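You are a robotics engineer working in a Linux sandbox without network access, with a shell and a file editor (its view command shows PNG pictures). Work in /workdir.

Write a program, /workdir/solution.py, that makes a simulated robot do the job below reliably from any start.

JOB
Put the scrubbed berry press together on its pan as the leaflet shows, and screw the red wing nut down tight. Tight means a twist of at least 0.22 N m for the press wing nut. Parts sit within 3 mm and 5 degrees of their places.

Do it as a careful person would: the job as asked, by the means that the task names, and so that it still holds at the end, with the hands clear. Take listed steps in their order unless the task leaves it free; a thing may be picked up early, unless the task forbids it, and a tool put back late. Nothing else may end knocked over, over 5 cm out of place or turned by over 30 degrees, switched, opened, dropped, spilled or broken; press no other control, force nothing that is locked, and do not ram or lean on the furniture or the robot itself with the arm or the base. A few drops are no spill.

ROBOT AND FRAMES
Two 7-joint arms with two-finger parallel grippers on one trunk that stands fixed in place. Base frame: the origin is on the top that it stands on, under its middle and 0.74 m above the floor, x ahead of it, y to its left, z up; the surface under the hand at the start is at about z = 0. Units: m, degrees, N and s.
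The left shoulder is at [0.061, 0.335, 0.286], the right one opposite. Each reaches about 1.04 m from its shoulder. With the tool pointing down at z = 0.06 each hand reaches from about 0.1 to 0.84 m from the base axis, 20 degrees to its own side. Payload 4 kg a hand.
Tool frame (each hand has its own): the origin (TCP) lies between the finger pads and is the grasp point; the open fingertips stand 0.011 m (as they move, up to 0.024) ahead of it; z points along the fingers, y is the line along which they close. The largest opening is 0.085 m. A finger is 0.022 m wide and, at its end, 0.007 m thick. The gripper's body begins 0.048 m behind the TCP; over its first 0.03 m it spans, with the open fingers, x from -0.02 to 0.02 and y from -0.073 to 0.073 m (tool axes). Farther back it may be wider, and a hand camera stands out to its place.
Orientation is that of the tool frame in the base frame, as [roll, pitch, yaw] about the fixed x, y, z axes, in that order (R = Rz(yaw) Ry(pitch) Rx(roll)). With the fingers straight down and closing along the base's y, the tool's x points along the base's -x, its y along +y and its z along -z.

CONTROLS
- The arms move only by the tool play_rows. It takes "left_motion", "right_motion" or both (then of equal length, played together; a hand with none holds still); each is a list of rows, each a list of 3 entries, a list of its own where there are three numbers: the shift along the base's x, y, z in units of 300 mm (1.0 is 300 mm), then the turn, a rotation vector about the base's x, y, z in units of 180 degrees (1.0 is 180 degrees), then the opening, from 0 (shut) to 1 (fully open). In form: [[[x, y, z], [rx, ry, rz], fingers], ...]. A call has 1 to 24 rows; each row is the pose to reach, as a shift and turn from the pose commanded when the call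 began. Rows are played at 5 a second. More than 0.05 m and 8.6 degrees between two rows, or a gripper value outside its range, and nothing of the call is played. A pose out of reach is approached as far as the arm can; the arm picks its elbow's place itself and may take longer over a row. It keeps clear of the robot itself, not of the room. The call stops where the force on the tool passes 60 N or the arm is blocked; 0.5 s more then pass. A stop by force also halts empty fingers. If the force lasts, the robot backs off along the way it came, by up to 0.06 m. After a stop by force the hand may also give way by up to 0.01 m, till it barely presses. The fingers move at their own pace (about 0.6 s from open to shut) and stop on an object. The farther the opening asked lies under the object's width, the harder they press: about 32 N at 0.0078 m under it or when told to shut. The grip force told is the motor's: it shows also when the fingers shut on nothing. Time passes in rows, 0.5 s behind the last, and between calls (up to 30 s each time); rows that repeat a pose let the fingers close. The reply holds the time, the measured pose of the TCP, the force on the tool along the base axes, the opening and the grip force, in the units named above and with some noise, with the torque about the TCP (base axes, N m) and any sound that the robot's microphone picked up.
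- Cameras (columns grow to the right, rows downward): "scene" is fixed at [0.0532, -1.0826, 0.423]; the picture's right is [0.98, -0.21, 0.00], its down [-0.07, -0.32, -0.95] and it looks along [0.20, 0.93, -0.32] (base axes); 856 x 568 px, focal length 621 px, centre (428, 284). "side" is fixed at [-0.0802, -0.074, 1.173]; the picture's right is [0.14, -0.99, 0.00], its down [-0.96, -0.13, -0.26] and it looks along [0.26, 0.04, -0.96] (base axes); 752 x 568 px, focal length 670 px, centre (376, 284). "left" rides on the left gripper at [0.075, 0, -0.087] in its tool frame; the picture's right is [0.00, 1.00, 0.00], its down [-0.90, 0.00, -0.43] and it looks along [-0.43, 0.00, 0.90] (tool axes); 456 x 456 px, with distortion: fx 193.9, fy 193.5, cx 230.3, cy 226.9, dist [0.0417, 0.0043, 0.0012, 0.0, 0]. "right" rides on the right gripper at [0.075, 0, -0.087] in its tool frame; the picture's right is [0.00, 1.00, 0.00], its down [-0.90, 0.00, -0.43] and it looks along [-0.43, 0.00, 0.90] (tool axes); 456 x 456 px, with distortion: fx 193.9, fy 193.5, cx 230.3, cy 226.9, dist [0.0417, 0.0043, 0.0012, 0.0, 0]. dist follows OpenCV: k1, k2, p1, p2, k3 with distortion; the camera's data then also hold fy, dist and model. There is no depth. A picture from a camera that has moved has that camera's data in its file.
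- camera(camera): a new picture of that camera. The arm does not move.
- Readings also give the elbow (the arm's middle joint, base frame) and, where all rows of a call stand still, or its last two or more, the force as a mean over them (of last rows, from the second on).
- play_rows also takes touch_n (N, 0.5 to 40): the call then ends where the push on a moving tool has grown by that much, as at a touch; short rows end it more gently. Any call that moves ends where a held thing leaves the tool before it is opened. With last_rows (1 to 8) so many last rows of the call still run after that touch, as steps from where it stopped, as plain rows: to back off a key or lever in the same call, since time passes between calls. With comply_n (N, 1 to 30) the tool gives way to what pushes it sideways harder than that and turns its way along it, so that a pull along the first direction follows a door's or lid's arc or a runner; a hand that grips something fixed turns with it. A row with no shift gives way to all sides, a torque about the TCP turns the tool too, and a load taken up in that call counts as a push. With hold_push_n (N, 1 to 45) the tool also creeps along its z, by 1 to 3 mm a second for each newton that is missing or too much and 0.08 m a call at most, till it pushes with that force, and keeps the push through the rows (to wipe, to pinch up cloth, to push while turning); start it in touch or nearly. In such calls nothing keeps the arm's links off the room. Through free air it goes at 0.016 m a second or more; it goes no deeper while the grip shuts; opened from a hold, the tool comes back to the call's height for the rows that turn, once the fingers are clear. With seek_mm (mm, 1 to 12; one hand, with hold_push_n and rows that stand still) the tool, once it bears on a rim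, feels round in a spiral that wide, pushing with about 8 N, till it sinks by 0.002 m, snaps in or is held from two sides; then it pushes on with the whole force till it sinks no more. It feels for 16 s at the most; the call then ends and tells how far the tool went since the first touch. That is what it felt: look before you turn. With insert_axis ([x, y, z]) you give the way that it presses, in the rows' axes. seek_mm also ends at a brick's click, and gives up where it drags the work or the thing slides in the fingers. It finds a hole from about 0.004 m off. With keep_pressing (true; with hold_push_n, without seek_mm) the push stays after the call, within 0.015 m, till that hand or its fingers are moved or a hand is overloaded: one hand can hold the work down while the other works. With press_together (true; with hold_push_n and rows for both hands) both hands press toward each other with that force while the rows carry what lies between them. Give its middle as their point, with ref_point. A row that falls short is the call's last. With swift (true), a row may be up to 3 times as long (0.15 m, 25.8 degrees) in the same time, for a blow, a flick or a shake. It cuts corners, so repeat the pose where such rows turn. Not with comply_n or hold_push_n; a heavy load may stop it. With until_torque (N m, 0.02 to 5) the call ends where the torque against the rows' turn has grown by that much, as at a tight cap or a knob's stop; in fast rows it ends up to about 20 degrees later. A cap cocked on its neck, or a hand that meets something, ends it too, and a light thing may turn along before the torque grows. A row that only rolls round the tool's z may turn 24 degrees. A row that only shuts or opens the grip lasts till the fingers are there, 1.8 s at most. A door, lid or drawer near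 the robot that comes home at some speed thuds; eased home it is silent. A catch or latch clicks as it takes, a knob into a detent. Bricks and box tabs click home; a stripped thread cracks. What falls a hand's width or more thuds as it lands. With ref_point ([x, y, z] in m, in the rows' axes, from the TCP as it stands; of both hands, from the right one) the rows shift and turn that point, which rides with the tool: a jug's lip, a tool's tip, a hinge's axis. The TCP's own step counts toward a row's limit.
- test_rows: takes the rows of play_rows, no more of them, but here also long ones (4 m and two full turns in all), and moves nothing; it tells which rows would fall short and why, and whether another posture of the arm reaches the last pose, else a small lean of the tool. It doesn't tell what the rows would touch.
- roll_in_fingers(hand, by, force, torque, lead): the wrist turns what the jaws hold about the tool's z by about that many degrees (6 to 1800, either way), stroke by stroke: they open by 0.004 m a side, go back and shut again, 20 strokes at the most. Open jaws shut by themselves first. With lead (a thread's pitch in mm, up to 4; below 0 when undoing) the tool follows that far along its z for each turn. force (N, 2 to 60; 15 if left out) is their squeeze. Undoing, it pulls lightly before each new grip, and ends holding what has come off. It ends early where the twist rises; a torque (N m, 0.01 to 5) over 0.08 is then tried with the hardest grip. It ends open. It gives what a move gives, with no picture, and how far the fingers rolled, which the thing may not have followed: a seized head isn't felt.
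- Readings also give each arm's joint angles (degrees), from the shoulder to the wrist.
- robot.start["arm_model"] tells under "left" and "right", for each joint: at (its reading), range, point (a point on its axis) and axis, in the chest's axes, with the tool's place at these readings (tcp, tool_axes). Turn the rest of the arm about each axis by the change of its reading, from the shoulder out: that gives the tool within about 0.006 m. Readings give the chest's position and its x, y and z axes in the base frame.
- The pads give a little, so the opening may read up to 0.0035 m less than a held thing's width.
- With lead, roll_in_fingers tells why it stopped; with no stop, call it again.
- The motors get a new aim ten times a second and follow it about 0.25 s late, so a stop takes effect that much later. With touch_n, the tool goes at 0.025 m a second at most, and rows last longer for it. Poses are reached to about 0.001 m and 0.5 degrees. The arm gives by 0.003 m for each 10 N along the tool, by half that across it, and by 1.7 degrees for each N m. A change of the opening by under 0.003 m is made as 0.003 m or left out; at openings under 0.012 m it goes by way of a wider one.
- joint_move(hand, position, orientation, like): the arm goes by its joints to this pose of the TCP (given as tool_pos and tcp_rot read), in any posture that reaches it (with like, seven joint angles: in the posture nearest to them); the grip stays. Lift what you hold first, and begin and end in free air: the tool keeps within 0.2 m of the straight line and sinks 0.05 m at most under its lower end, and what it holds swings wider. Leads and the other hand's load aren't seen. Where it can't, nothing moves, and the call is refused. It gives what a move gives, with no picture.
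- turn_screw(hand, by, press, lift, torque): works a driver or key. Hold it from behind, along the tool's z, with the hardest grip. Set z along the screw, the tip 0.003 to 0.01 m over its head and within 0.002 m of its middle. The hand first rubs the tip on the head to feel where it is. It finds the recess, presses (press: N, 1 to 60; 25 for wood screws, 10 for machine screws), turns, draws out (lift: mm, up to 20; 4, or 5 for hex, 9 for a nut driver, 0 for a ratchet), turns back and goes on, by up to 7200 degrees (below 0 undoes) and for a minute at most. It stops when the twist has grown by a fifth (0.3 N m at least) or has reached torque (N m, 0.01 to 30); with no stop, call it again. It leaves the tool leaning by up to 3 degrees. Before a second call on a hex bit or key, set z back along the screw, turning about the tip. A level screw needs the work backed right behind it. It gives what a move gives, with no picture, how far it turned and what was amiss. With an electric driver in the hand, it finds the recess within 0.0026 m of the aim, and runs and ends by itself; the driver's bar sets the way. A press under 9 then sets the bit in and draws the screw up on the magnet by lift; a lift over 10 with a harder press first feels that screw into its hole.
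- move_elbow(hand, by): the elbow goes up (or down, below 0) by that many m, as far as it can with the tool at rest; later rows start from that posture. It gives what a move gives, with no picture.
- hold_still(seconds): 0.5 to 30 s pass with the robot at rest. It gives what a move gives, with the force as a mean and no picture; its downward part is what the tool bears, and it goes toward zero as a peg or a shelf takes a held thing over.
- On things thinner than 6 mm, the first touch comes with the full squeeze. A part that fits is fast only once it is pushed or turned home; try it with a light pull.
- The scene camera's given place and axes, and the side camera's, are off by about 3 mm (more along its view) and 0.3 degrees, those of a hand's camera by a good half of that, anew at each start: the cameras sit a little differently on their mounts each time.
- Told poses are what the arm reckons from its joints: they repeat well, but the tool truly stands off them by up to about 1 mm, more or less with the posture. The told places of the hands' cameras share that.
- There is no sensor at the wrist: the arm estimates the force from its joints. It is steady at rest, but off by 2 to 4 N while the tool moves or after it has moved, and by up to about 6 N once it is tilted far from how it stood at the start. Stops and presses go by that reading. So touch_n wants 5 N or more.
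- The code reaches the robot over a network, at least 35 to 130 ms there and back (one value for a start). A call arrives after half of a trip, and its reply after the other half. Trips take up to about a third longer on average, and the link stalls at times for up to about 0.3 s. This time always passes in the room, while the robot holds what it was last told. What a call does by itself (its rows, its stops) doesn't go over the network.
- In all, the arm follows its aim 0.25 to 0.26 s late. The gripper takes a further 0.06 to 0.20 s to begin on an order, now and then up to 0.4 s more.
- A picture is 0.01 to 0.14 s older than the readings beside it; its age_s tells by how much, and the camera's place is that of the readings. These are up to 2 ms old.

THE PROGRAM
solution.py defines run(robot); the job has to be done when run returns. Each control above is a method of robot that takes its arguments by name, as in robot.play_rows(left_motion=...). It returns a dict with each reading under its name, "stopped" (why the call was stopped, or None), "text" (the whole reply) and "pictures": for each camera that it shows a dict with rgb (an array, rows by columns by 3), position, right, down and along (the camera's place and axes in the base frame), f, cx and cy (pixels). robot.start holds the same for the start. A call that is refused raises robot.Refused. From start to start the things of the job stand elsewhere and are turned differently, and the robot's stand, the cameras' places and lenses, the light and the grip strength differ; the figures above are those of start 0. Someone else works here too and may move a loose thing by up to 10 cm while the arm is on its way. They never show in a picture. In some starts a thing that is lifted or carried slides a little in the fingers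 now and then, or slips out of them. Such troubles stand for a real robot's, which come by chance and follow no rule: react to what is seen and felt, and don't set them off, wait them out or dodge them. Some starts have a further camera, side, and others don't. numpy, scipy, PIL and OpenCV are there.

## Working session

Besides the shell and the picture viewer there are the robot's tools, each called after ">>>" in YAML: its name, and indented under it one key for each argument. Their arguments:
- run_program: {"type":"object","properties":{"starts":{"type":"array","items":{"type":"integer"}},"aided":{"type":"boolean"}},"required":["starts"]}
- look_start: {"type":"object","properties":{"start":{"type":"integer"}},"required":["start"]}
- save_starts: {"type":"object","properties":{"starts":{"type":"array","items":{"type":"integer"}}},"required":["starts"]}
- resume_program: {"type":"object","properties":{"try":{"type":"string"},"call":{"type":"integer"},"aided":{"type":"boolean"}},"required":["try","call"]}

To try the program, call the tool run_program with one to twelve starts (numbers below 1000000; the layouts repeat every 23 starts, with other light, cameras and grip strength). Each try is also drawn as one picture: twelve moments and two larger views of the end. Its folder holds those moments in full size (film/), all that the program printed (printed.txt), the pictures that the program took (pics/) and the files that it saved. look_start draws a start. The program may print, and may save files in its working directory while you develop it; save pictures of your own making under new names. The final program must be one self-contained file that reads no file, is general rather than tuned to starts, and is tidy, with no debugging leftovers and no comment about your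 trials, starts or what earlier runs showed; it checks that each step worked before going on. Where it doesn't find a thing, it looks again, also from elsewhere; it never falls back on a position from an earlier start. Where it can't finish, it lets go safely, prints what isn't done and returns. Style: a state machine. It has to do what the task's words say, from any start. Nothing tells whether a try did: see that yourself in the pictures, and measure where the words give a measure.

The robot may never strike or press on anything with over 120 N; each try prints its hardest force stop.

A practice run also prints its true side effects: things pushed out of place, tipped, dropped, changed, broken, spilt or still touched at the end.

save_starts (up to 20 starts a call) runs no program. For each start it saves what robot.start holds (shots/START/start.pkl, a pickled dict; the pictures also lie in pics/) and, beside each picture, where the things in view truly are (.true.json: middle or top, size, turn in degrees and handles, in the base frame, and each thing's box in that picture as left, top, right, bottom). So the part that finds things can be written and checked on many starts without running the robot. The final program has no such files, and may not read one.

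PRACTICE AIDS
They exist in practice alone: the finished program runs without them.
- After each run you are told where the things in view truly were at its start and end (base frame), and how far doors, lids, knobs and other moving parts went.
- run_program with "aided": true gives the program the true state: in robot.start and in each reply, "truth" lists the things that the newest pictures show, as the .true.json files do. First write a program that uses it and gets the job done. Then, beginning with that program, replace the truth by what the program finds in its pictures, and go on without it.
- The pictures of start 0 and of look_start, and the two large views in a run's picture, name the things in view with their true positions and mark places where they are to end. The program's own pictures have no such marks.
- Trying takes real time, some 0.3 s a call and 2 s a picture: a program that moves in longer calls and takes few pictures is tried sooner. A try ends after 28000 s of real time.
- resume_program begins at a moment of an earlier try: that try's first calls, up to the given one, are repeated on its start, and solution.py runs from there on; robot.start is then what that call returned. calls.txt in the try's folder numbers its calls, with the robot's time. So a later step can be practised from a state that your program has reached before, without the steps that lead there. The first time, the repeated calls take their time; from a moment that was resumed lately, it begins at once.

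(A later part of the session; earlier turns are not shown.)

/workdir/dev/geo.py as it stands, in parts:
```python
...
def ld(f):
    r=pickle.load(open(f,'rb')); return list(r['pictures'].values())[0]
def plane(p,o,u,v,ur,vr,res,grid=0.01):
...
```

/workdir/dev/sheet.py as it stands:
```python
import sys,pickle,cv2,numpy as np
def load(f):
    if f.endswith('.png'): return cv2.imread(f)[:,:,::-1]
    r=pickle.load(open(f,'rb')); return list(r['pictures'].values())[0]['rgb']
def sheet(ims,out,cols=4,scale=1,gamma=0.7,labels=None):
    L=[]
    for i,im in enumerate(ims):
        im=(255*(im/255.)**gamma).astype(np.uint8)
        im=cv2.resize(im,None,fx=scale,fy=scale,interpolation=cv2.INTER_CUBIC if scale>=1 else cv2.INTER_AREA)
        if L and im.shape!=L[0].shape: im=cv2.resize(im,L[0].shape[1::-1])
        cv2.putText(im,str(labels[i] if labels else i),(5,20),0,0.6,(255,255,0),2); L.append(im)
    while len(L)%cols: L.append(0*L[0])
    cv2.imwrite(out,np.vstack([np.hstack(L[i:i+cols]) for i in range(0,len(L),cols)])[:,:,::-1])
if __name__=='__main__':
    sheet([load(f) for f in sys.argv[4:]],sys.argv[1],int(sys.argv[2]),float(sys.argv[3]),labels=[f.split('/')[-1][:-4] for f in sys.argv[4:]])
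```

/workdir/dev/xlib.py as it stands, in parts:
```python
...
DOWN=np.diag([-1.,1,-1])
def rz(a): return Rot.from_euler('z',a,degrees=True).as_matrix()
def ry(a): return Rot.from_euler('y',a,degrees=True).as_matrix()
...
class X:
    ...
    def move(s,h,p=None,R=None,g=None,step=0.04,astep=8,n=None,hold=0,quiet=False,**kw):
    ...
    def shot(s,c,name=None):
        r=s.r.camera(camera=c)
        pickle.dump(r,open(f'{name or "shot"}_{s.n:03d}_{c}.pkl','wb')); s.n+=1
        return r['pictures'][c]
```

View /workdir/v/side3.png

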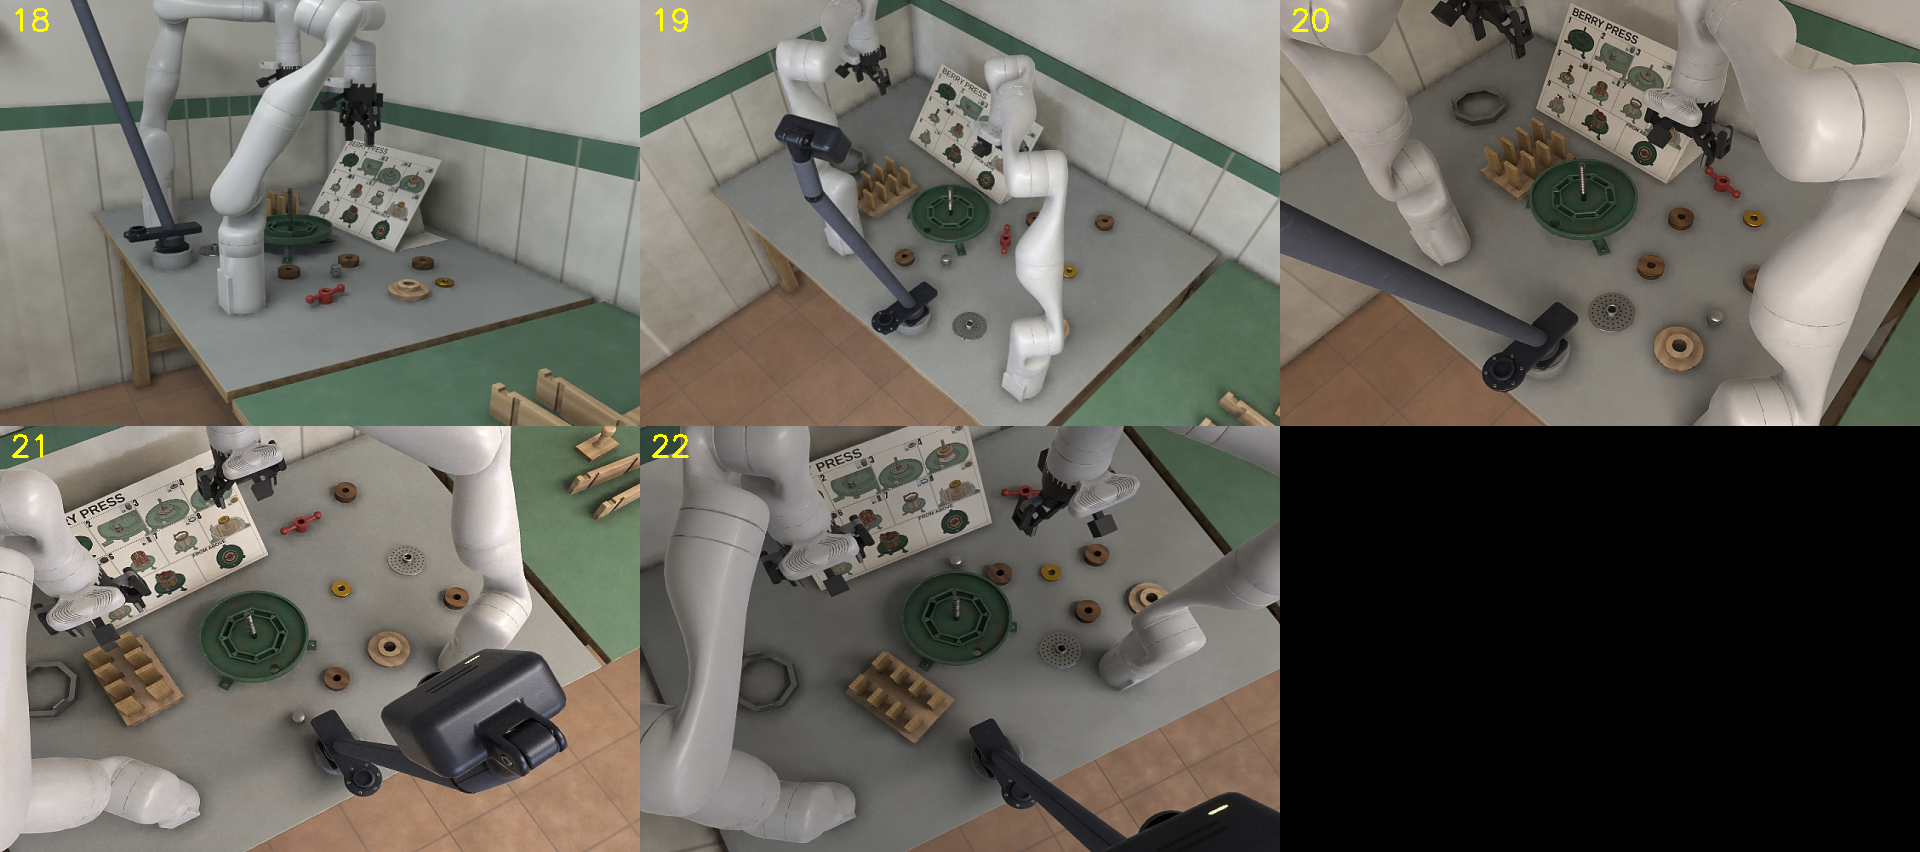

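```bash
cd /workdir && cat > dev/x1.py <<'E'
def run(robot):
    x=X(robot)
    T=robot.start['truth']
    def tr(n): return [t for t in T if n in t['name']]
    L='left';h='right'
    V=rz(180)@DOWN
    x.move(h,[0.42,-0.42,0.33],rz(-90)@DOWN,quiet=True)
    x.move(h,[0.42,-0.42,0.33],rz(-179)@DOWN,quiet=True)
    x.move(L,[0.40,0.2,0.36],rz(120)@DOWN,quiet=True)
    RL=rz(-90)@ry(-100)@rz(180)@DOWN
    x.move(L,[0.40,-0.22,0.30],RL)
    d=tr('drain')[0]['centre'];c=tr('collar')[0]['centre']
    parts=[('drain',d[0],d[1],0.036,180),('collar',c[0],c[1],0.024,180),('nut',0.561,-0.215,0.034,94)]
    for n,a,b,z,yaw in parts:
        R=rz(yaw)@DOWN
        x.move(h,[0.4,-0.4,0.15],R,quiet=True)
        if n!='drain': x.move(L,[0.40,0.05,0.30],RL,quiet=True)
        x.move(h,[a,b,0.15],R,quiet=True)
        x.move(h,np.array([a,b,z+0.03])-0.06*R[:,0],R,hold=1,quiet=True); x.shot(h,n)
        x.move(h,[a,b,z+0.03],R,hold=1,quiet=True); x.shot(h,n)
        x.move(h,[a,b,z],R,touch_n=8)
        x.move(h,g=0,hold=3)
        x.move(h,[a,b,0.15],R)
        x.move(h,[0.40,-0.34,0.39],V,quiet=True)
        x.move(L,[0.40,-0.22,0.30],RL,quiet=True)
        x.move(h,[0.40,-0.215,0.375],V,hold=1); x.shot(L,n); x.shot(h,n)
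        x.move(h,[0.40,-0.21,0.42],V,hold=1); x.shot(L,n)
        x.move(h,[0.40,-0.34,0.39],V,quiet=True)
        if n!='drain': x.move(L,[0.40,0.05,0.30],RL,quiet=True)
        x.move(h,[a,b,0.15],R,quiet=True)
        x.move(h,[a,b,z+0.001],R,quiet=True)
        x.move(h,g=1,hold=3,quiet=True)
        x.move(h,[a,b,0.15],R,quiet=True)
    x.move(L,[0.40,0.3,0.36],rz(120)@DOWN,quiet=True)
    x.move(h,[0.4,-0.2,0.33],V,quiet=True)
    RR=rz(90)@ry(-100)@rz(180)@DOWN
    x.move(h,[0.40,0.0,0.30],RR)
    s=max(tr('stave'),key=lambda t:t['centre'][0]);hp=tr('hoop')[0]
    print(s,hp)
    u=rz(hp['yaw'])@[0.063,0,0]
    if u[0]<0: u=-u
    def near(y): return (y-90)%180+90
    for n,a,b,z,yaw,zs in [('stave',*s['centre'][:2],0.105,near(s['yaw']),(0.42,0.48)),('hoop',*(hp['centre']+u)[:2],0.048,near(hp['yaw']+90),(0.39,0.44))]:
        R=rz(yaw)@DOWN
        x.move(L,[a,b,0.25],R,quiet=True)
        if n=='hoop':
            x.move(L,hp['centre']+np.array([0,0,0.05])-0.04*R[:,0],R,hold=1,quiet=True); x.shot(L,n)
            x.move(L,hp['centre']+np.array([0,0,0.05]),R,hold=1,quiet=True); x.shot(L,n)
        x.move(L,[a,b,z+0.04],R,g=0.35,hold=3); x.shot(L,n)
        x.move(L,[a,b,z],R,touch_n=8)
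        x.move(L,g=0,hold=3)
        x.move(L,[a,b,0.25],R)
        x.shot(L,n)
        sg=(R[:,1]@u)/0.063 if n=='hoop' else 0
        x.move(L,[0.40,0.1,zs[1]],V,quiet=True)
        for zz in zs:
            x.move(L,[0.40,(0.02 if n=='hoop' else -0.005)-0.063*sg,zz],V,hold=1); x.shot(h,n)
        x.move(L,[0.40,0.1,zs[1]],V,quiet=True)
        x.move(L,[a,b,0.25],R,quiet=True)
        x.move(L,[a,b,z+0.02],R,quiet=True)
        x.move(L,[a,b,z],R,touch_n=8)
        x.move(L,g=0.35,hold=3,quiet=True)
        x.move(L,[a,b,0.25],R,quiet=True)
    print('\n'*3000)
E
cat dev/xlib.py dev/x1.py > solution.py
```

```text
(no output)
```

>>> run_program:
  starts: [21]
  aided: true

```text
start 21: the program ran to its end; ended at 176 s after 114 calls; force stops 0; side effects: none; picture: runs/008_start21/film.png
truly, at the start (base frame, m): outlet strainer middle [0.107, 0.034, 0.018], turned 107.0 degrees; drain plate middle [0.357, -0.386, 0.01], turned 130.0 degrees; wooden press plate middle [0.163, -0.216, 0.015], turned -157.0 degrees; spacer block middle [0.206, -0.418, 0.011], turned -140.0 degrees; spacer block middle [0.605, -0.365, 0.011], turned -148.0 degrees; spacer block middle [0.152, -0.081, 0.011], turned 28.0 degrees; thrust collar middle [0.356, -0.21, 0.005], turned 109.0 degrees; oak stave middle [0.282, 0.314, 0.054], turned -86.0 degrees; oak stave middle [0.328, 0.318, 0.054], turned -86.0 degrees; oak stave middle [0.374, 0.321, 0.054], turned -86.0 degrees; oak stave middle [0.42, 0.325, 0.054], turned -86.0 degrees; oak stave middle [0.287, 0.248, 0.054], turned -86.0 degrees; oak stave middle [0.333, 0.252, 0.054], turned -86.0 degrees; oak stave middle [0.379, 0.255, 0.054], turned -86.0 degrees; oak stave middle [0.425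, 0.259, 0.054], turned -86.0 degrees; basket hoop middle [0.425, 0.46, 0.022], turned -161.0 degrees
truly, at the end (base frame, m): outlet strainer middle [0.107, 0.034, 0.018], turned 107.0 degrees; drain plate middle [0.356, -0.386, 0.01], turned 134.0 degrees; wooden press plate middle [0.163, -0.216, 0.015], turned -157.0 degrees; spacer block middle [0.206, -0.418, 0.011], turned -140.0 degrees; spacer block middle [0.605, -0.365, 0.011], turned -148.0 degrees; spacer block middle [0.152, -0.081, 0.011], turned 28.0 degrees; thrust collar middle [0.356, -0.211, 0.005], turned 105.0 degrees; oak stave middle [0.282, 0.314, 0.054], turned -86.0 degrees; oak stave middle [0.328, 0.318, 0.054], turned -86.0 degrees; oak stave middle [0.374, 0.321, 0.054], turned -86.0 degrees; oak stave middle [0.42, 0.325, 0.054], turned -86.0 degrees; oak stave middle [0.287, 0.248, 0.054], turned -86.0 degrees; oak stave middle [0.333, 0.252, 0.054], turned -86.0 degrees; oak stave middle [0.379, 0.255, 0.054], turned -86.0 degrees; oak stave middle [0.426, 0.258, 0.054], turned -86.0 degrees; basket hoop middle [0.424, 0.459, 0.022], turned -161.0 degrees
```

```bash
cd /workdir; D=$(ls -d runs/* | tail -1); grep -v '^$' $D/printed.txt | cut -c1-400 | sed 's/\[[^]]*\] None$//'; cd dev; python3 sheet.py ../v/a.png 6 0.7 ../$D/{drain,collar,nut,stave,hoop}*.pkl
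```

```text
move [ 0.4  -0.22  0.3 ] t 13.5 [0.4001, -0.2199, 0.3006] [-0.1, -80.1, 90.3] F [-0.2, 0.6, -0.8] T [0.01, -0.35, 0.23] w 0.0852 0.0 
move [ 0.357 -0.386  0.036] t 20.5 [0.3568, -0.3859, 0.0357] [179.9, 0.2, 0.0] F [0.2, -0.1, 2.1] T [-0.06, -0.06, 0.1] w 0.0852 0.1 
move [ 0.357 -0.386  0.036] t 22.7 [0.3566, -0.3859, 0.0356] [179.9, 0.2, 0.0] F [-0.2, 0.2, 2.4] T [-0.21, -0.02, 0.11] w 0.024 26.9 
move [ 0.357 -0.386  0.15 ] t 23.9 [0.3562, -0.3862, 0.1501] [179.9, 0.2, 0.0] F [1.5, 0.5, -0.8] T [-0.07, 0.19, 0.08] w 0.024 26.9 
move [ 0.4   -0.215  0.375] t 28.2 [0.3996, -0.2149, 0.3748] [-180.0, 0.2, 0.0] F [0.8, -1.1, -0.5] T [0.11, 0.03, 0.02] w 0.0237 26.7 
move [ 0.4  -0.21  0.42] t 29.6 [0.3994, -0.2096, 0.4198] [-180.0, 0.2, 0.0] F [0.9, -0.1, -1.8] T [0.01, 0.12, -0.01] w 0.0237 26.8 
move [ 0.356 -0.21   0.024] t 47.1 [0.3557, -0.2102, 0.024] [-179.9, 0.0, 0.0] F [0.9, 0.5, 1.4] T [-0.09, 0.12, 0.2] w 0.0849 0.0 
move [ 0.356 -0.21   0.024] t 49.1 [0.3557, -0.2102, 0.0243] [-179.9, -0.1, 0.0] F [0.7, 0.5, 1.6] T [-0.1, 0.1, 0.2] w 0.0423 25.9 
move [ 0.356 -0.21   0.15 ] t 50.6 [0.3554, -0.21, 0.1503] [-179.9, 0.0, 0.0] F [0.9, 1.0, -1.6] T [-0.18, 0.07, 0.01] w 0.0423 24.8 
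move [ 0.4   -0.215  0.375] t 57.7 [0.4001, -0.2154, 0.3751] [-179.9, 0.0, 0.1] F [0.9, -1.2, -1.8] T [0.1, 0.06, 0.05] w 0.0423 25.6 
move [ 0.4  -0.21  0.42] t 59.0 [0.3994, -0.2101, 0.4203] [-179.9, 0.0, 0.1] F [0.5, 1.1, -2.4] T [-0.18, 0.1, -0.02] w 0.0423 25.6 
move [ 0.561 -0.215  0.034] t 82.9 [0.5609, -0.215, 0.0339] [180.0, 0.1, -85.8] F [1.1, 0.7, 1.4] T [-0.07, 0.07, 0.09] w 0.0852 0.0 
move [ 0.561 -0.215  0.034] t 84.9 [0.561, -0.215, 0.0342] [-179.9, 0.0, -85.7] F [0.6, -0.1, 0.8] T [-0.01, 0.16, 0.12] w 0.0303 26.7 
move [ 0.561 -0.215  0.15 ] t 86.0 [0.5603, -0.2153, 0.15] [180.0, 0.0, -85.8] F [2.5, 1.2, -3.9] T [-0.2, 0.26, 0.11] w 0.0303 26.5 
move [ 0.4   -0.215  0.375] t 92.4 [0.3996, -0.2141, 0.3747] [-179.9, -0.2, -0.1] F [1.6, -0.9, -3.6] T [0.07, 0.26, -0.04] w 0.0303 27.0 
move [ 0.4  -0.21  0.42] t 93.7 [0.3999, -0.2101, 0.4204] [180.0, 0.1, -0.1] F [1.1, 1.1, -3.8] T [-0.25, 0.18, 0.07] w 0.0303 26.7 
move [0.4 0.  0.3] t 116.1 [0.4002, -0.0005, 0.3003] [2.2, -79.9, -92.0] F [0.1, -0.3, 2.5] T [-0.34, -0.16, -0.11] w 0.0852 0.1 
{'name': 'oak stave', 'centre': [0.425, 0.259, 0.054], 'size': [0.036, 0.01, 0.095], 'yaw': -86.0, 'tilt': 0, 'foot_top_z': [0.006, 0.101]} {'name': 'basket hoop', 'centre': [0.425, 0.46, 0.022], 'size': [0.13, 0.13, 0.044], 'yaw': -161.0, 'tilt': 0, 'foot_top_z': [0.0, 0.044]}
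move [0.425 0.259 0.145] t 120.0 [0.4262, 0.2495, 0.1466] [179.8, -0.1, -85.6] F [0.3, 0.6, 1.1] T [0.17, 0.05, 0.06] w 0.03 0.1 
move [0.425 0.259 0.105] t 122.3 [0.4258, 0.2497, 0.1066] [179.8, -0.1, -85.6] F [-0.2, 0.8, -0.5] T [0.07, -0.02, 0.19] w 0.03 0.2 
move [0.425 0.259 0.105] t 124.1 [0.4257, 0.2498, 0.1064] [179.8, -0.1, -85.6] F [-0.3, 0.7, -0.6] T [0.07, -0.05, 0.19] w 0.0099 27.4 
move [0.425 0.259 0.25 ] t 126.2 [0.4262, 0.2491, 0.2504] [179.8, -0.1, -85.6] F [1.4, 2.0, -1.7] T [-0.25, 0.01, 0.16] w 0.0099 26.4 
move [ 0.4   -0.005  0.42 ] t 130.6 [0.4006, -0.0146, 0.4203] [179.8, 0.1, 0.3] F [0.0, 1.3, -1.1] T [-0.18, -0.07, 0.07] w 0.0099 26.7 
move [ 0.4   -0.005  0.48 ] t 131.9 [0.4006, -0.015, 0.4805] [179.8, 0.2, 0.3] F [1.9, 2.0, -0.9] T [-0.17, 0.16, 0.16] w 0.0099 27.0 
move [0.425 0.259 0.105] t 139.6 [0.426, 0.2483, 0.1064] [179.7, 0.2, -85.7] F [-0.3, 0.3, 1.4] T [0.06, 0.1, 0.01] w 0.0099 26.7 
move [0.4846 0.4805 0.088 ] t 149.8 [0.4858, 0.4704, 0.0891] [180.0, 0.1, -70.5] F [0.4, 1.2, -0.5] T [-0.04, 0.0, -0.01] w 0.03 0.1 
move [0.4846 0.4805 0.048 ] t 152.0 [0.4853, 0.4708, 0.0491] [180.0, 0.1, -70.5] F [1.6, 2.7, -1.0] T [-0.37, 0.16, 0.0] w 0.03 0.0 
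move [0.4846 0.4805 0.048 ] t 153.8 [0.4856, 0.471, 0.0492] [179.9, 0.1, -70.5] F [1.4, 2.7, -1.0] T [-0.23, 0.2, -0.04] w 0.0036 23.8 
move [0.4846 0.4805 0.25  ] t 156.3 [0.4863, 0.4703, 0.2502] [-179.9, 0.1, -70.5] F [0.1, 0.7, -1.2] T [0.13, -0.11, 0.16] w 0.0036 23.5 
move [0.4   0.083 0.39 ] t 161.2 [0.4014, 0.0737, 0.3911] [179.9, 0.1, 0.1] F [0.4, 0.3, -2.7] T [0.16, -0.12, 0.08] w 0.0036 23.5 
move [0.4   0.083 0.44 ] t 163.3 [0.401, 0.0732, 0.4416] [180.0, 0.1, 0.1] F [1.1, 0.7, -2.3] T [0.15, 0.12, 0.12] w 0.0036 23.6 
move [0.4846 0.4805 0.048 ] t 171.5 [0.4861, 0.4709, 0.0498] [179.7, 0.3, -70.6] F [0.3, 1.0, -1.6] T [-0.09, -0.13, 0.14] w 0.0036 23.2 
```

View /workdir/v/a.png

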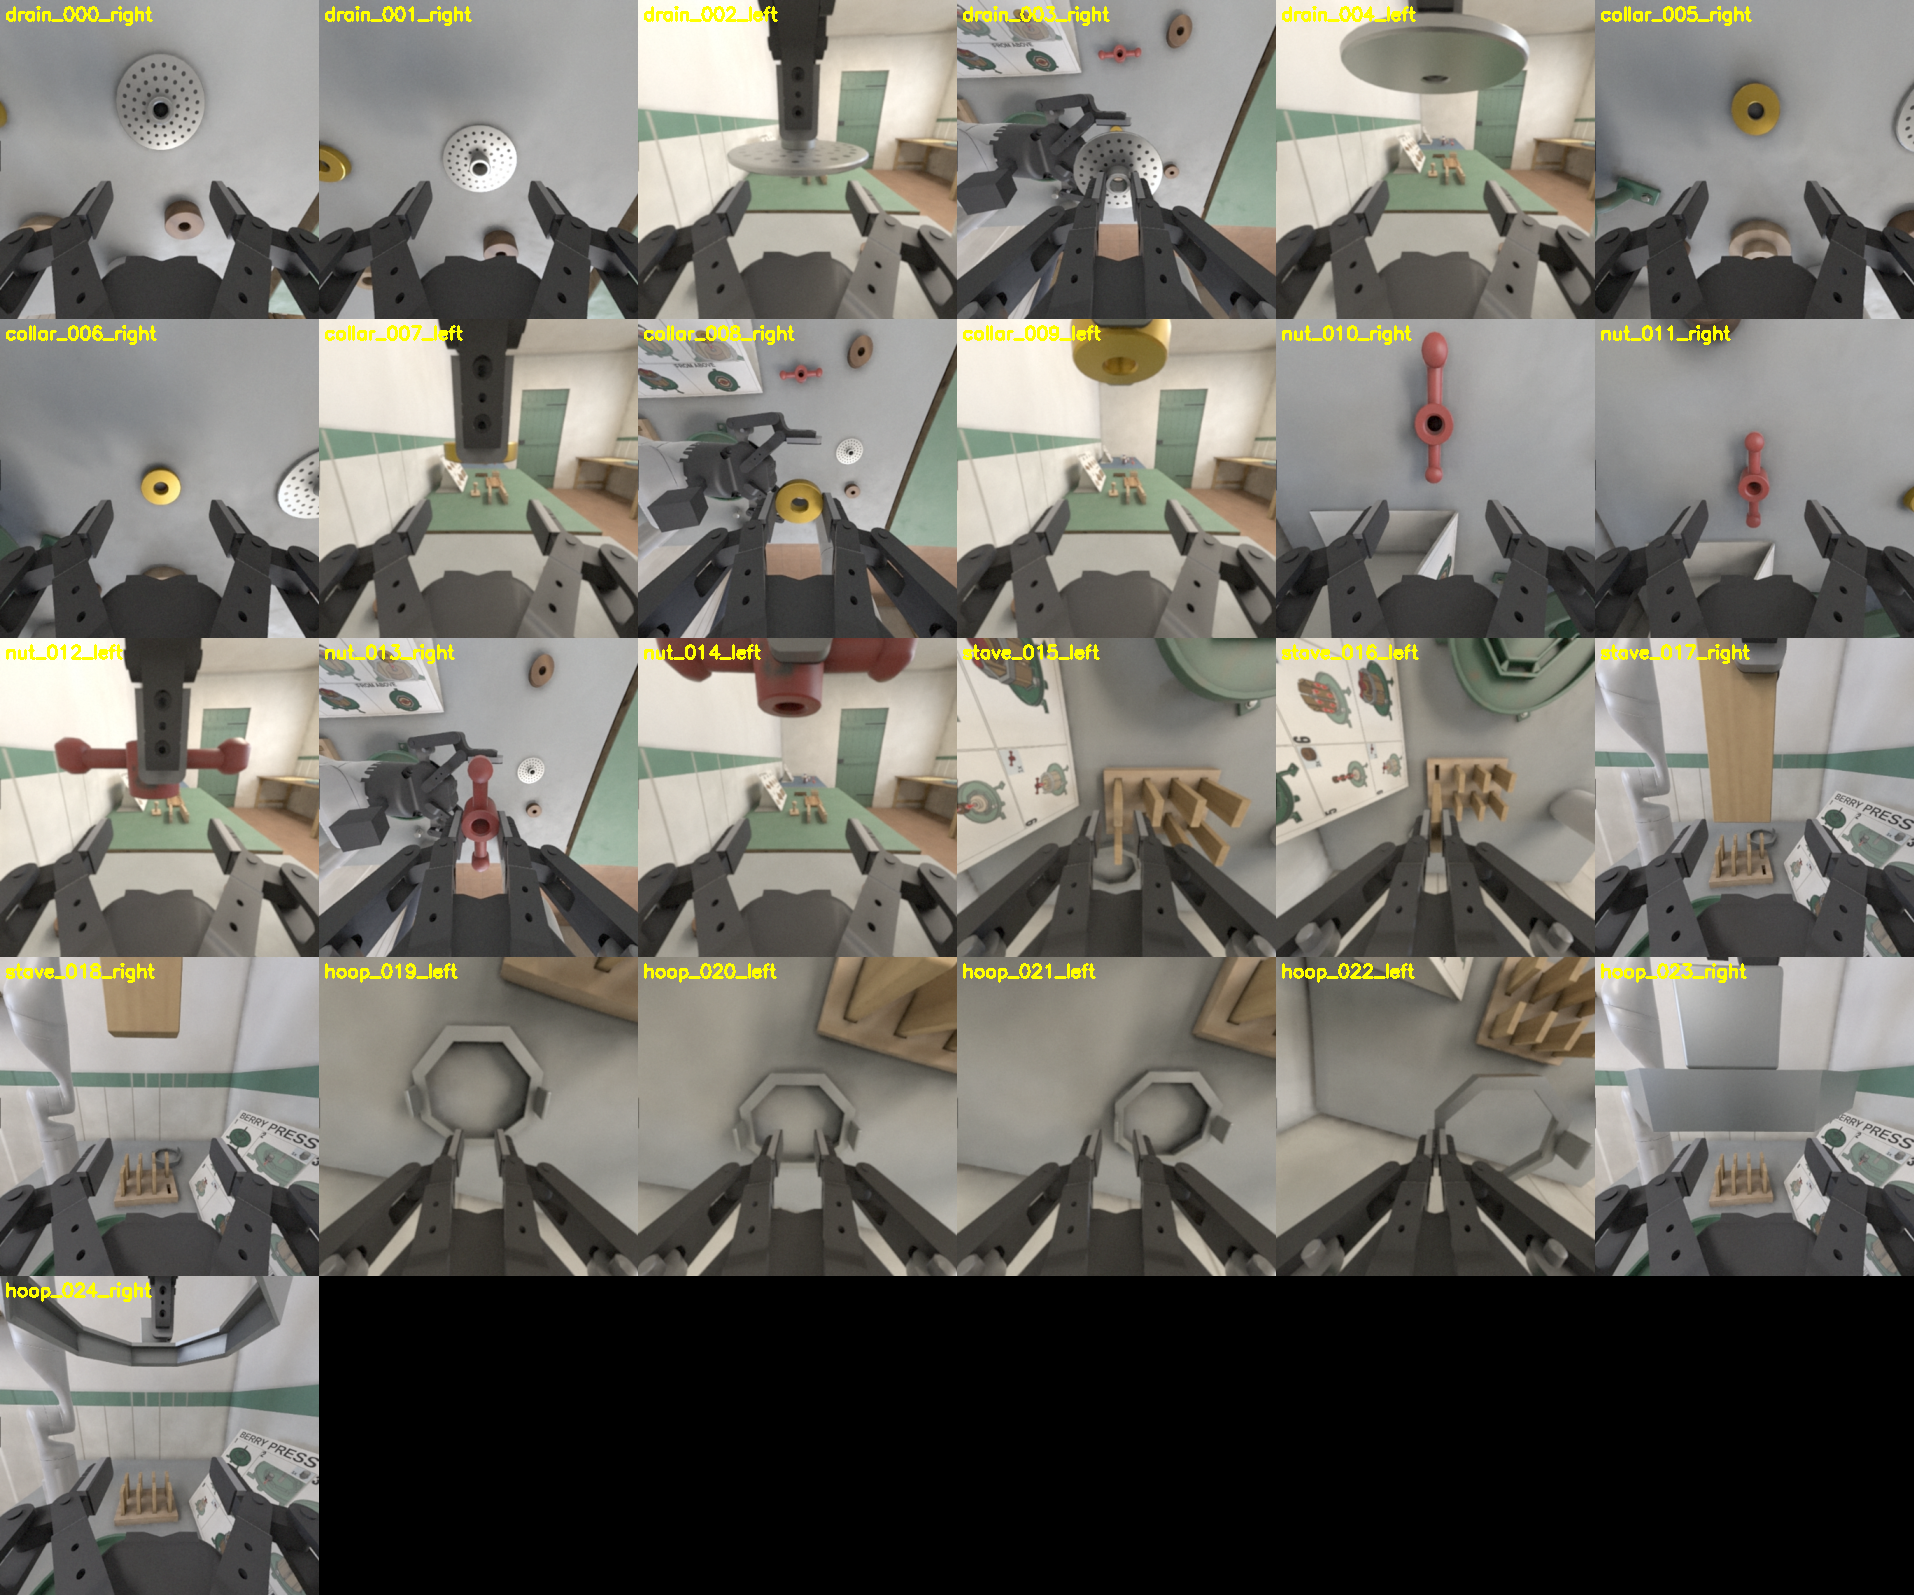

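```bash
cd /workdir/dev && cat > /tmp/a.py <<'E'
import sys; sys.path.insert(0,'/workdir/dev')
from geo import *
from sheet import sheet
D='../runs/008_start21/'
L=lambda n: ld(D+n+'.pkl')
res=0.00025; ur=(-0.075,0.075)
ims=[plane(L('drain_002_left'),[.4,-.215,.375-.0356],[-1,0,0],[0,0,1],ur,(-0.02,0.055),res),
plane(L('nut_012_left'),[.4,-.215,.375-.034],[-1,0,0],[0,0,1],ur,(-0.02,0.055),res),
plane(L('stave_018_right'),[.391,-.02,.4805-.1004],[1,0,0],[0,0,1],ur,(-0.02,0.055),res),
plane(L('drain_000_right'),[.357,-.386,.02],[0,1,0],[-1,0,0],ur,(-0.0375,0.0375),res),
plane(L('nut_010_right'),[.561,-.215,.019],[-.07,1,0],[-1,-.07,0],ur,(-0.0375,0.0375),res),
plane(L('collar_005_right'),[.356,-.21,.01],[0,1,0],[-1,0,0],ur,(-0.0375,0.0375),res),
plane(L('hoop_024_right'),[.391,.073,.4416-.049],[1,0,0],[0,0,1],ur,(-0.02,0.055),res),
plane(L('hoop_019_left'),[.425,.46,.018],[-.9455,-.3256,0],[.3256,-.9455,0],ur,(0,0.075),res),
plane(L('drain_000_right'),[.357,-.386,.003],[0,1,0],[-1,0,0],ur,(-0.02,0.055),res),
]
sheet(ims,'../v/b.png',3,gamma=0.75)
E
python3 /tmp/a.py
```

```text
(no output)
```

View /workdir/v/b.png

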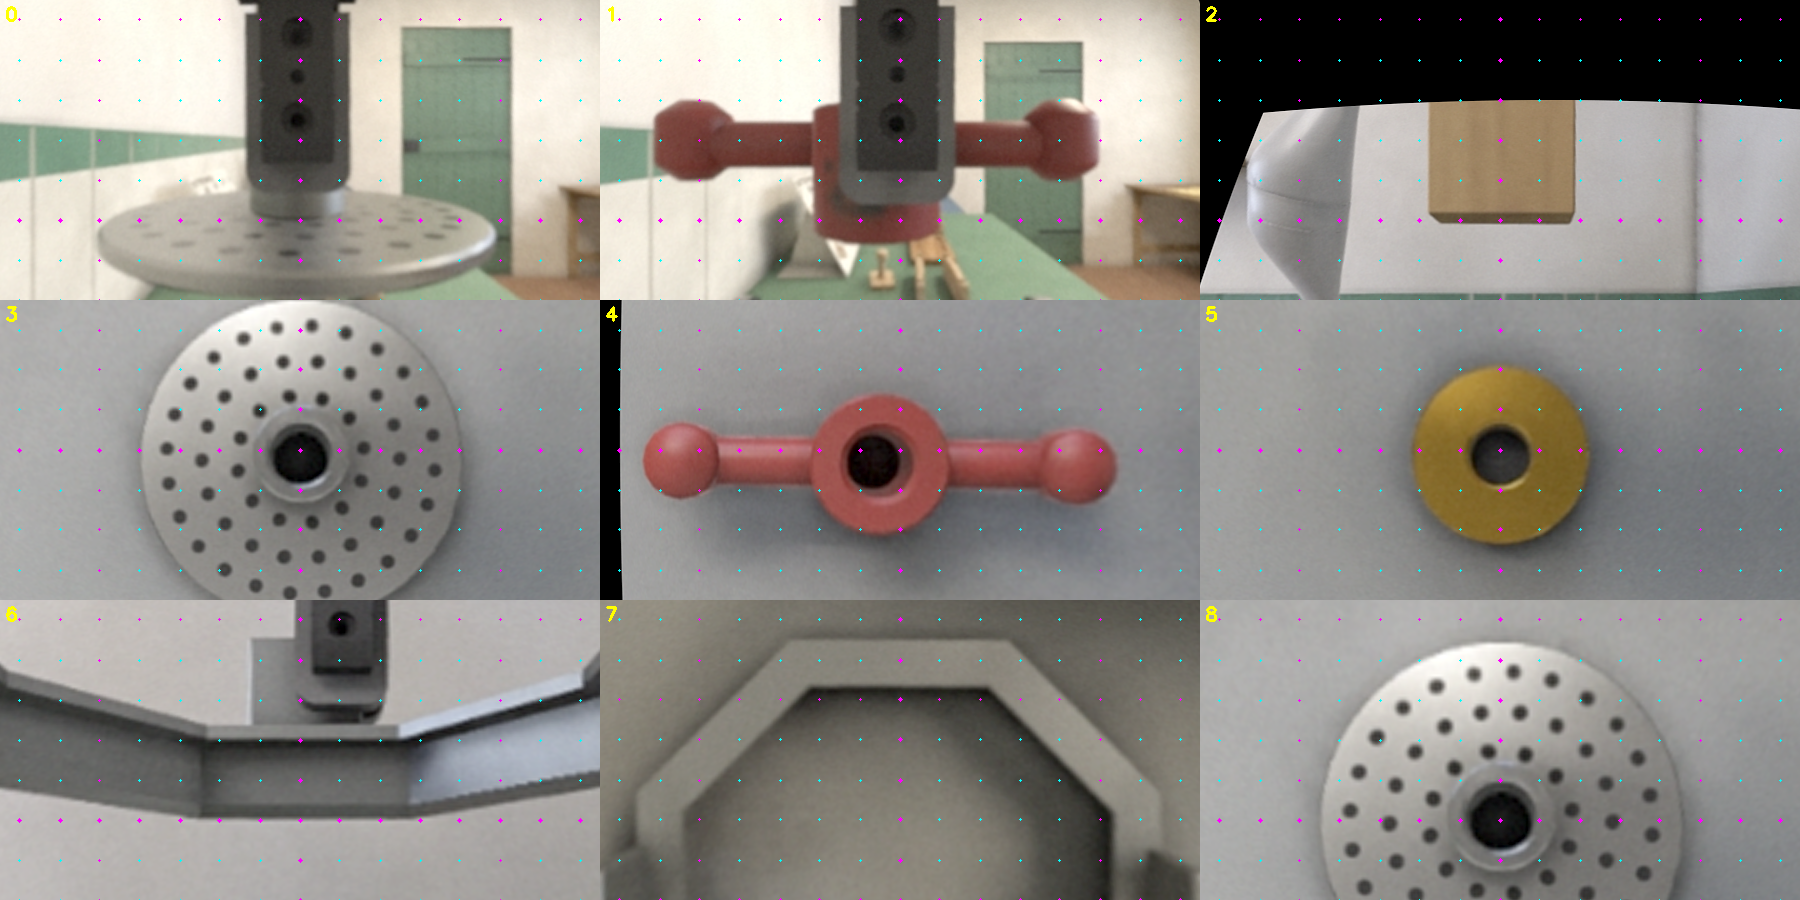

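```bash
cd /workdir
mkdir -p src && cat > src/a_head.py <<'E'
"""Assembles the berry press on its pan and screws the wing nut down.

The parts are found with the hand cameras by fitting their known shapes to the
edges in the pictures. Each grasp is planned on a model of the arms and of what
stands on the table. A state machine (class Job) takes the parts in the
leaflet's order and checks each one before it goes on.

Lengths are in metres and angles in degrees, joint angles in radians.
"""
import itertools
from dataclasses import dataclass, field

import cv2
import numpy as np
from scipy.spatial import cKDTree
from scipy.spatial.transform import Rotation

UP = np.array([0.0, 0.0, 1.0])


# ---------------------------------------------------------------- poses

def shift(x=0.0, y=0.0, z=0.0):
    pose = np.eye(4)
    pose[:3, 3] = x, y, z
    return pose


def turn(axis, degrees):
    i, j = {"x": (1, 2), "y": (2, 0), "z": (0, 1)}[axis]
    cos, sin = np.cos(np.radians(degrees)), np.sin(np.radians(degrees))
    pose = np.eye(4)
    pose[[i, i, j, j], [i, j, i, j]] = cos, -sin, sin, cos
    return pose


def inverse(pose):
    return np.linalg.inv(pose)


def apply(pose, points):
    return np.asarray(points) @ pose[:3, :3].T + pose[:3, 3]


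def nudged(pose, change):
    """The pose shifted and turned about its own origin, in the outer frame's axes."""
    new = pose.copy()
    new[:3, :3] = Rotation.from_rotvec(change[3:], degrees=True).as_matrix() @ pose[:3, :3]
    new[:3, 3] += change[:3]
    return new


def difference(goal, start):
    """The change that nudges start onto goal."""
    twist = Rotation.from_matrix(goal[..., :3, :3] @ np.swapaxes(start[..., :3, :3], -1, -2))
    return np.concatenate([goal[..., :3, 3] - start[..., :3, 3], twist.as_rotvec(degrees=True)], axis=-1)


def length(vectors):
    return np.sqrt(np.einsum("...i,...i", vectors, vectors))


def unit(vectors):
    return vectors / np.maximum(length(vectors), 1e-12)[..., None]


def wrapped(degrees, period=360.0):
    return (degrees + period / 2) % period - period / 2


def heading(vector):
    return np.degrees(np.arctan2(vector[1], vector[0]))


def angle_between(a, b):
    return np.degrees(np.arccos(np.clip(unit(a) @ unit(b), -1, 1)))


def aimed(azimuth, tilt=0.0):
    """A tool that points down, then swung by tilt toward azimuth, its camera on that side."""
    return turn("z", azimuth) @ turn("y", -tilt) @ turn("x", 180)
E
cat > src/b_kin.py <<'E'


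# ---------------------------------------------------------------- the robot's body

FULL_OPENING = 0.085


def fingertip(opening):
    """How far the fingertips stand ahead of the TCP."""
    return np.sqrt(0.0572 ** 2 - (opening / 2 - 0.0052) ** 2) - 0.0325


def hand_spheres(opening):
    """The gripper, its camera and the wrist as spheres (x, y, z, radius) in the tool frame."""
    y, tip, share = opening / 2, fingertip(opening), opening / FULL_OPENING
    knee = (0.007, y + 0.025, tip - 0.047, 0.008)
    quarter = [(0.007, y + 0.0035, tip - 0.004, 0.004), (0.0, y + 0.0035, tip - 0.004, 0.004),
               *np.linspace((0.004, y + 0.007, tip - 0.013, 0.007), (0.004, y + 0.007, tip - 0.033, 0.007), 3),
               *np.linspace(knee, (0.007, 0.058 + 0.006 * share, -0.062 - 0.026 * share, 0.008), 5),
               *np.linspace((0.012, y + 0.008, tip - 0.046, 0.008), (0.012, 0.013, -0.079, 0.008), 5)]
    half = [(0, 0.012, -0.068, 0.02), (0, 0.024, -0.088, 0.02), (0.024, 0.012, -0.112, 0.015),
            (-0.044, 0.011, -0.093, 0.015), (-0.044, 0.011, -0.11, 0.015), (0.062, 0.028, -0.155, 0.022)]
    middle = [(0.084, 0, -0.099, 0.019), (0.055, 0, -0.113, 0.01), (0.062, 0, -0.155, 0.022),
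              (0, 0, -0.125, 0.04), (0, 0, -0.16, 0.042), (0, 0, -0.2, 0.045), (0, 0, -0.25, 0.055)]
    half += [(side * x, y, z, radius) for x, y, z, radius in quarter for side in (-1, 1)]
    return np.array(middle + [(x, side * y, z, radius) for x, y, z, radius in half for side in (-1, 1)])


class Kinematics:
    """One arm's joints. The methods work on many postures (rows of joint angles) at once."""

    LINK_RADIUS = 0.065

    def __init__(self, start, hand):
        model = start["arm_model"][hand]
        chest = np.eye(4)
        chest[:3, :3], chest[:3, 3] = np.transpose(start["chest axes"]), start["chest position"]
        tool = np.eye(4)
        tool[:3, :3] = Rotation.from_matrix(np.transpose(model["tool_axes"])).as_matrix()
        tool[:3, 3] = model["tcp"]
        self.tool = chest @ tool
        self.zero = np.radians(model["at"])
        self.low, self.high = np.radians(model["range"]).T
        self.points = apply(chest, model["point"])
        self.axes = unit(np.array(model["axis"]) @ chest[:3, :3].T)
        self.skews = np.array([np.cross(np.eye(3), axis) for axis in self.axes])
        self.shoulder = self.points[1]

    def chain(self, postures):
        """The tool's pose, and a point and the axis of each joint."""
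        count = len(postures)
        angles = (postures - self.zero)[:, :, None, None]
        turns = np.eye(3) + np.sin(angles) * self.skews + (1 - np.cos(angles)) * (self.skews @ self.skews)
        frames = np.tile(np.eye(4), (count, 7, 1, 1))
        frames[..., :3, :3] = turns
        frames[..., :3, 3] = self.points - np.einsum("njab,jb->nja", turns, self.points)
        for joint in range(1, 7):
            frames[:, joint] = frames[:, joint - 1] @ frames[:, joint]
        points = np.einsum("njab,jb->nja", frames[..., :3, :3], self.points) + frames[..., :3, 3]
        return frames[:, 6] @ self.tool, points, np.einsum("njab,jb->nja", frames[..., :3, :3], self.axes)

    def pose(self, posture):
        return self.chain(posture[None])[0][0]

    def follow(self, postures, goals, steps):
        """Postures that reach the goals with the least joint motion, as the arm does in rows."""
        for _ in range(steps):
            tools, points, axes = self.chain(postures)
            error = difference(goals, tools)
            error[:, 3:] = np.radians(error[:, 3:])
            columns = np.concatenate([np.cross(axes, tools[:, None, :3, 3] - points), axes], axis=2)
            damped = columns.transpose(0, 2, 1) @ columns + 1e-4 * np.eye(6)
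            step = (columns @ np.linalg.solve(damped, error[..., None]))[..., 0]
            postures = postures + step / np.maximum(1, np.abs(step).max(axis=1) / 0.5)[:, None]
        return postures

    def reaches(self, postures, goals):
        error = difference(goals, self.chain(postures)[0])
        return (length(error[:, :3]) < 0.002) & (length(error[:, 3:]) < 1.0)

    def leeway(self, postures):
        """Degrees to the nearest joint limit."""
        return np.degrees(np.minimum(postures - self.low, self.high - postures).min(axis=1))

    def solutions(self, goals, swivels=(-50, 0, 50)):
        """Elbow-up postures for the goals, and which goal each one reaches."""
        which, swivel = np.array(list(itertools.product(range(len(goals)), swivels))).T
        goals = goals[which]
        reach = length(self.tool[:3, 3] - self.points[5])
        wrists = goals[:, :3, 3] - reach * goals[:, :3, 2]
        postures = np.tile(np.radians([0.0, 25, 0, 100, 0, 55, 0]), (len(goals), 1))
        postures[:, 0] = np.radians(self.axes[0, 2] * heading((wrists - self.shoulder).T) + swivel)
        postures[:, 2] = np.radians(swivel)
        for _ in range(12):
            _, points, axes = self.chain(postures)
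            columns = np.cross(axes, points[:, 5:6] - points)[:, [0, 1, 3]]
            damped = columns @ columns.transpose(0, 2, 1) + 1e-3 * np.eye(3)
            step = np.linalg.solve(damped, columns @ (wrists - points[:, 5])[..., None])[..., 0]
            postures[:, [0, 1, 3]] += np.clip(step, -0.4, 0.4)
        for joint in (4, 5, 6):
            tools, _, axes = self.chain(postures)
            axis, column = axes[:, joint], 0 if joint == 6 else 2
            now, wanted = np.cross(axis, tools[:, :3, column]), np.cross(axis, goals[:, :3, column])
            postures[:, joint] += np.arctan2((np.cross(now, wanted) * axis).sum(1), (now * wanted).sum(1))
        flipped = postures * [1, 1, 1, 1, 1, -1, 1] + [0, 0, 0, 0, np.pi, 0, np.pi]
        goals, which = np.concatenate([goals, goals]), np.concatenate([which, which])
        postures = wrapped(self.follow(np.concatenate([postures, flipped]), goals, 3), 2 * np.pi)
        good = self.reaches(postures, goals) & (self.leeway(postures) > 3)
        return postures[good], which[good]

    def spheres(self, postures, carried):
        """The hand's and the links' spheres; carried holds those that ride with the tool."""
        tools, points, _ = self.chain(postures)
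        carried = np.broadcast_to(carried, (len(postures),) + carried.shape[-2:])
        hand = carried.copy()
        hand[..., :3] = carried[..., :3] @ tools[:, :3, :3].transpose(0, 2, 1) + tools[:, None, :3, 3]
        shoulder, elbow, wrist = points[:, 1:2], points[:, 3:4], points[:, 5:6]
        centres = np.concatenate([shoulder + np.linspace(0.55, 1, 4)[:, None] * (elbow - shoulder),
                                  elbow + np.linspace(0.2, 1, 5)[:, None] * (wrist - elbow)], axis=1)
        return hand, np.pad(centres, ((0, 0), (0, 0), (0, 1)), constant_values=self.LINK_RADIUS)
E
cat > src/c_shapes.py <<'E'


# ---------------------------------------------------------------- shapes

EDGE_SPACING = 0.0025


def segment(a, b):
    """Points along an edge, each followed by the edge's direction."""
    a, b = np.asarray(a, float), np.asarray(b, float)
    count = int(np.clip(length(b - a) / EDGE_SPACING, 2, 40))
    shares = np.arange(1, count)[:, None] / count
    return np.hstack([a + shares * (b - a), np.tile(unit(b - a), (count - 1, 1))])


def circle(centre, radius, u=(1, 0, 0), v=(0, 1, 0)):
    angles = np.linspace(0, 2 * np.pi, int(np.clip(2 * np.pi * radius / EDGE_SPACING, 28, 96)), endpoint=False)
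    cos, sin = np.cos(angles)[:, None], np.sin(angles)[:, None]
    return np.hstack([centre + radius * (cos * u + sin * v), cos * v - sin * u])


def outside(*gaps):
    """The signed distance to a solid, from the signed distances to its slabs."""
    return np.sqrt(sum(np.maximum(gap, 0) ** 2 for gap in gaps)) + np.minimum(np.maximum.reduce(gaps), 0)


class Tube:
    """A round tube or disc about the z axis."""

    def __init__(self, inner, outer, bottom, top, at=(0.0, 0.0)):
        self.inner, self.outer, self.bottom, self.top, self.at = inner, outer, bottom, top, at
        self.rims = [circle(np.array([*at, z]), radius) for radius in (inner, outer) if radius for z in (bottom, top)]

    def distance(self, points):
        radius, z = np.hypot(points[..., 0] - self.at[0], points[..., 1] - self.at[1]), points[..., 2]
        across = np.maximum(radius - self.outer, self.inner - radius) if self.inner else radius - self.outer
        return outside(across, np.maximum(z - self.top, self.bottom - z))

    def edges(self, eye):
        to_eye = eye[:2] - self.at
        if length(to_eye) <= self.outer:
            return self.rims
        sides = np.arctan2(to_eye[1], to_eye[0]) + np.array([-1, 1]) * np.arccos(self.outer / length(to_eye))
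        feet = self.at + self.outer * np.column_stack([np.cos(sides), np.sin(sides)])
        return self.rims + [segment([*foot, self.bottom], [*foot, self.top]) for foot in feet]


class Octagon:
    """An eight-sided tube about the z axis, measured to its flats; one flat faces x."""

    def __init__(self, inner, outer, bottom, top):
        self.inner, self.outer, self.bottom, self.top = inner, outer, bottom, top
        half = np.tan(np.pi / 8)
        self.rims = [segment(*apply(turn("z", angle), [(flat, -half * flat, z), (flat, half * flat, z)]))
                     for flat in (inner, outer) for z in (bottom, top) for angle in range(0, 360, 45)]

    def distance(self, points):
        x, y, z = np.abs(points[..., 0]), np.abs(points[..., 1]), points[..., 2]
        flat = np.maximum(np.maximum(x, y), (x + y) / np.sqrt(2))
        return outside(np.maximum(flat - self.outer, self.inner - flat), np.maximum(z - self.top, self.bottom - z))

    def edges(self, eye):
        return self.rims


class Block:
    def __init__(self, size, pose):
        self.half, self.to_local = np.array(size) / 2, inverse(pose)
        corners = np.array(list(itertools.product((-1, 1), repeat=3)))
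        self.rims = [segment(*apply(pose, [a * self.half, b * self.half]))
                     for a, b in itertools.combinations(corners, 2) if (a != b).sum() == 1]

    def distance(self, points):
        return outside(*np.moveaxis(np.abs(apply(self.to_local, points)) - self.half, -1, 0))

    def edges(self, eye):
        return self.rims


class Rod:
    def __init__(self, a, b, radius):
        self.a, self.b, self.radius = np.array(a, float), np.array(b, float), radius

    def distance(self, points):
        span = self.b - self.a
        share = np.clip((points - self.a) @ span / (span @ span), 0, 1)
        return length(points - self.a - share[..., None] * span) - self.radius

    def edges(self, eye):
        side = self.radius * unit(np.cross(self.b - self.a, eye - self.a))
        return [segment(self.a + offset, self.b + offset) for offset in (side, -side)]


class Ball:
    def __init__(self, centre, radius):
        self.centre, self.radius = np.array(centre, float), radius

    def distance(self, points):
        return length(points - self.centre) - self.radius

    def edges(self, eye):
        _, u, v = np.linalg.svd((eye - self.centre)[None])[2]
        return [circle(self.centre, self.radius, u, v)]


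class Shape:
    """A union of solids. Its edges are theirs, unless others are given."""

    def __init__(self, *solids, edges=None):
        self.solids, self.fixed_edges = solids, edges
        self.points = np.vstack([edge[:, :3] for solid in solids for eye in 5 * np.eye(3) + 0.1
                                 for edge in solid.edges(eye)])
        self.middle = (self.points.min(axis=0) + self.points.max(axis=0)) / 2
        self.radius = length(self.points - self.middle).max()

    def distance(self, points):
        return np.minimum.reduce([solid.distance(points) for solid in self.solids])

    def edges(self, eye):
        return self.fixed_edges or [edge for solid in self.solids for edge in solid.edges(eye)]
E
cat > /tmp/t.py <<'E'
import pickle,time
d=pickle.load(open('/workdir/shots/0/start.pkl','rb'))
np.set_printoptions(precision=1,suppress=True,linewidth=200)
for h in('left','right'):
    K=Kinematics(d,h)
    G=np.array([shift(0.3,-0.1,0.2)@aimed(a,t) for a in range(0,360,15) for t in (0,48)])
    t=time.time();q,w=K.solutions(G);print(time.time()-t,len(q),len(set(w)))
    print(np.degrees(q[w==0]),np.degrees(q[w==13]))
import sys; sys.path.insert(0,'/workdir/dev')
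from geo import plane,ortho
from sheet import sheet
S=lambda s,c: pickle.load(open(f'/workdir/shots/{s}/start.pkl','rb'))['pictures'][c]
sheet([plane(S(4,'scene'),[0,0,0],[1,0,0],[0,0,1],(-.15,.15),(-.05,.25),.0006),plane(S(0,'side'),[0,0,.1],[1,0,0],[0,1,0],(-.15,.15),(-.15,.15),.0006),plane(S(13,'scene'),[0,0,0],[1,0,0],[0,0,1],(-.5,.5),(0,1),.002,.1),plane(S(4,'scene'),[0.06,-.33,0],[1,0,0],[0,0,1],(-.2,.2),(0,.4),.0008)],'/workdir/v/a.png',4)
E
cat src/a_head.py src/b_kin.py src/c_shapes.py /tmp/t.py > /tmp/tt.py; python3 /tmp/tt.py
```

```text
0.018260717391967773 205 42
[[  32.1   39.5  -50.    85.2   31.2   70.   -86.4]
 [  60.7   30.1    0.    86.4    0.    63.5  -60.7]
 [  90.5   36.4   50.    87.7  -29.    69.6  -35.8]
 [  32.1   39.4  -50.    85.2 -148.8  -70.    93.5]
 [  90.6   36.4   50.    87.6  151.   -69.7  144.1]] []
0.017368078231811523 211 43
[[   3.4   17.6  -50.   114.6   16.4   55.   -61.6]
 [  43.6   11.2    0.   115.8   -0.    53.   -43.5]
 [  84.7   14.    50.   117.1  -13.1   54.5  -27.8]
 [   3.5   17.6  -50.   114.7 -163.6  -55.   118.3]
 [  84.8   14.    50.   117.1  166.9  -54.6  152. ]] [[-40.   22.9 -50.  139.2 -60.8  35.2 137.1]
 [ -0.3  14.9  -0.  140.4 -69.2  52.7 148.3]
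 [ 39.7  18.9  50.  141.6 -70.8  68.3 154.6]
 [-39.9  22.8 -50.  139.  119.3 -35.3 -43.1]
 [ -0.2  14.9  -0.  140.2 110.9 -52.7 -31.9]
 [ 39.7  18.9  50.  141.5 109.2 -68.3 -25.6]]
```

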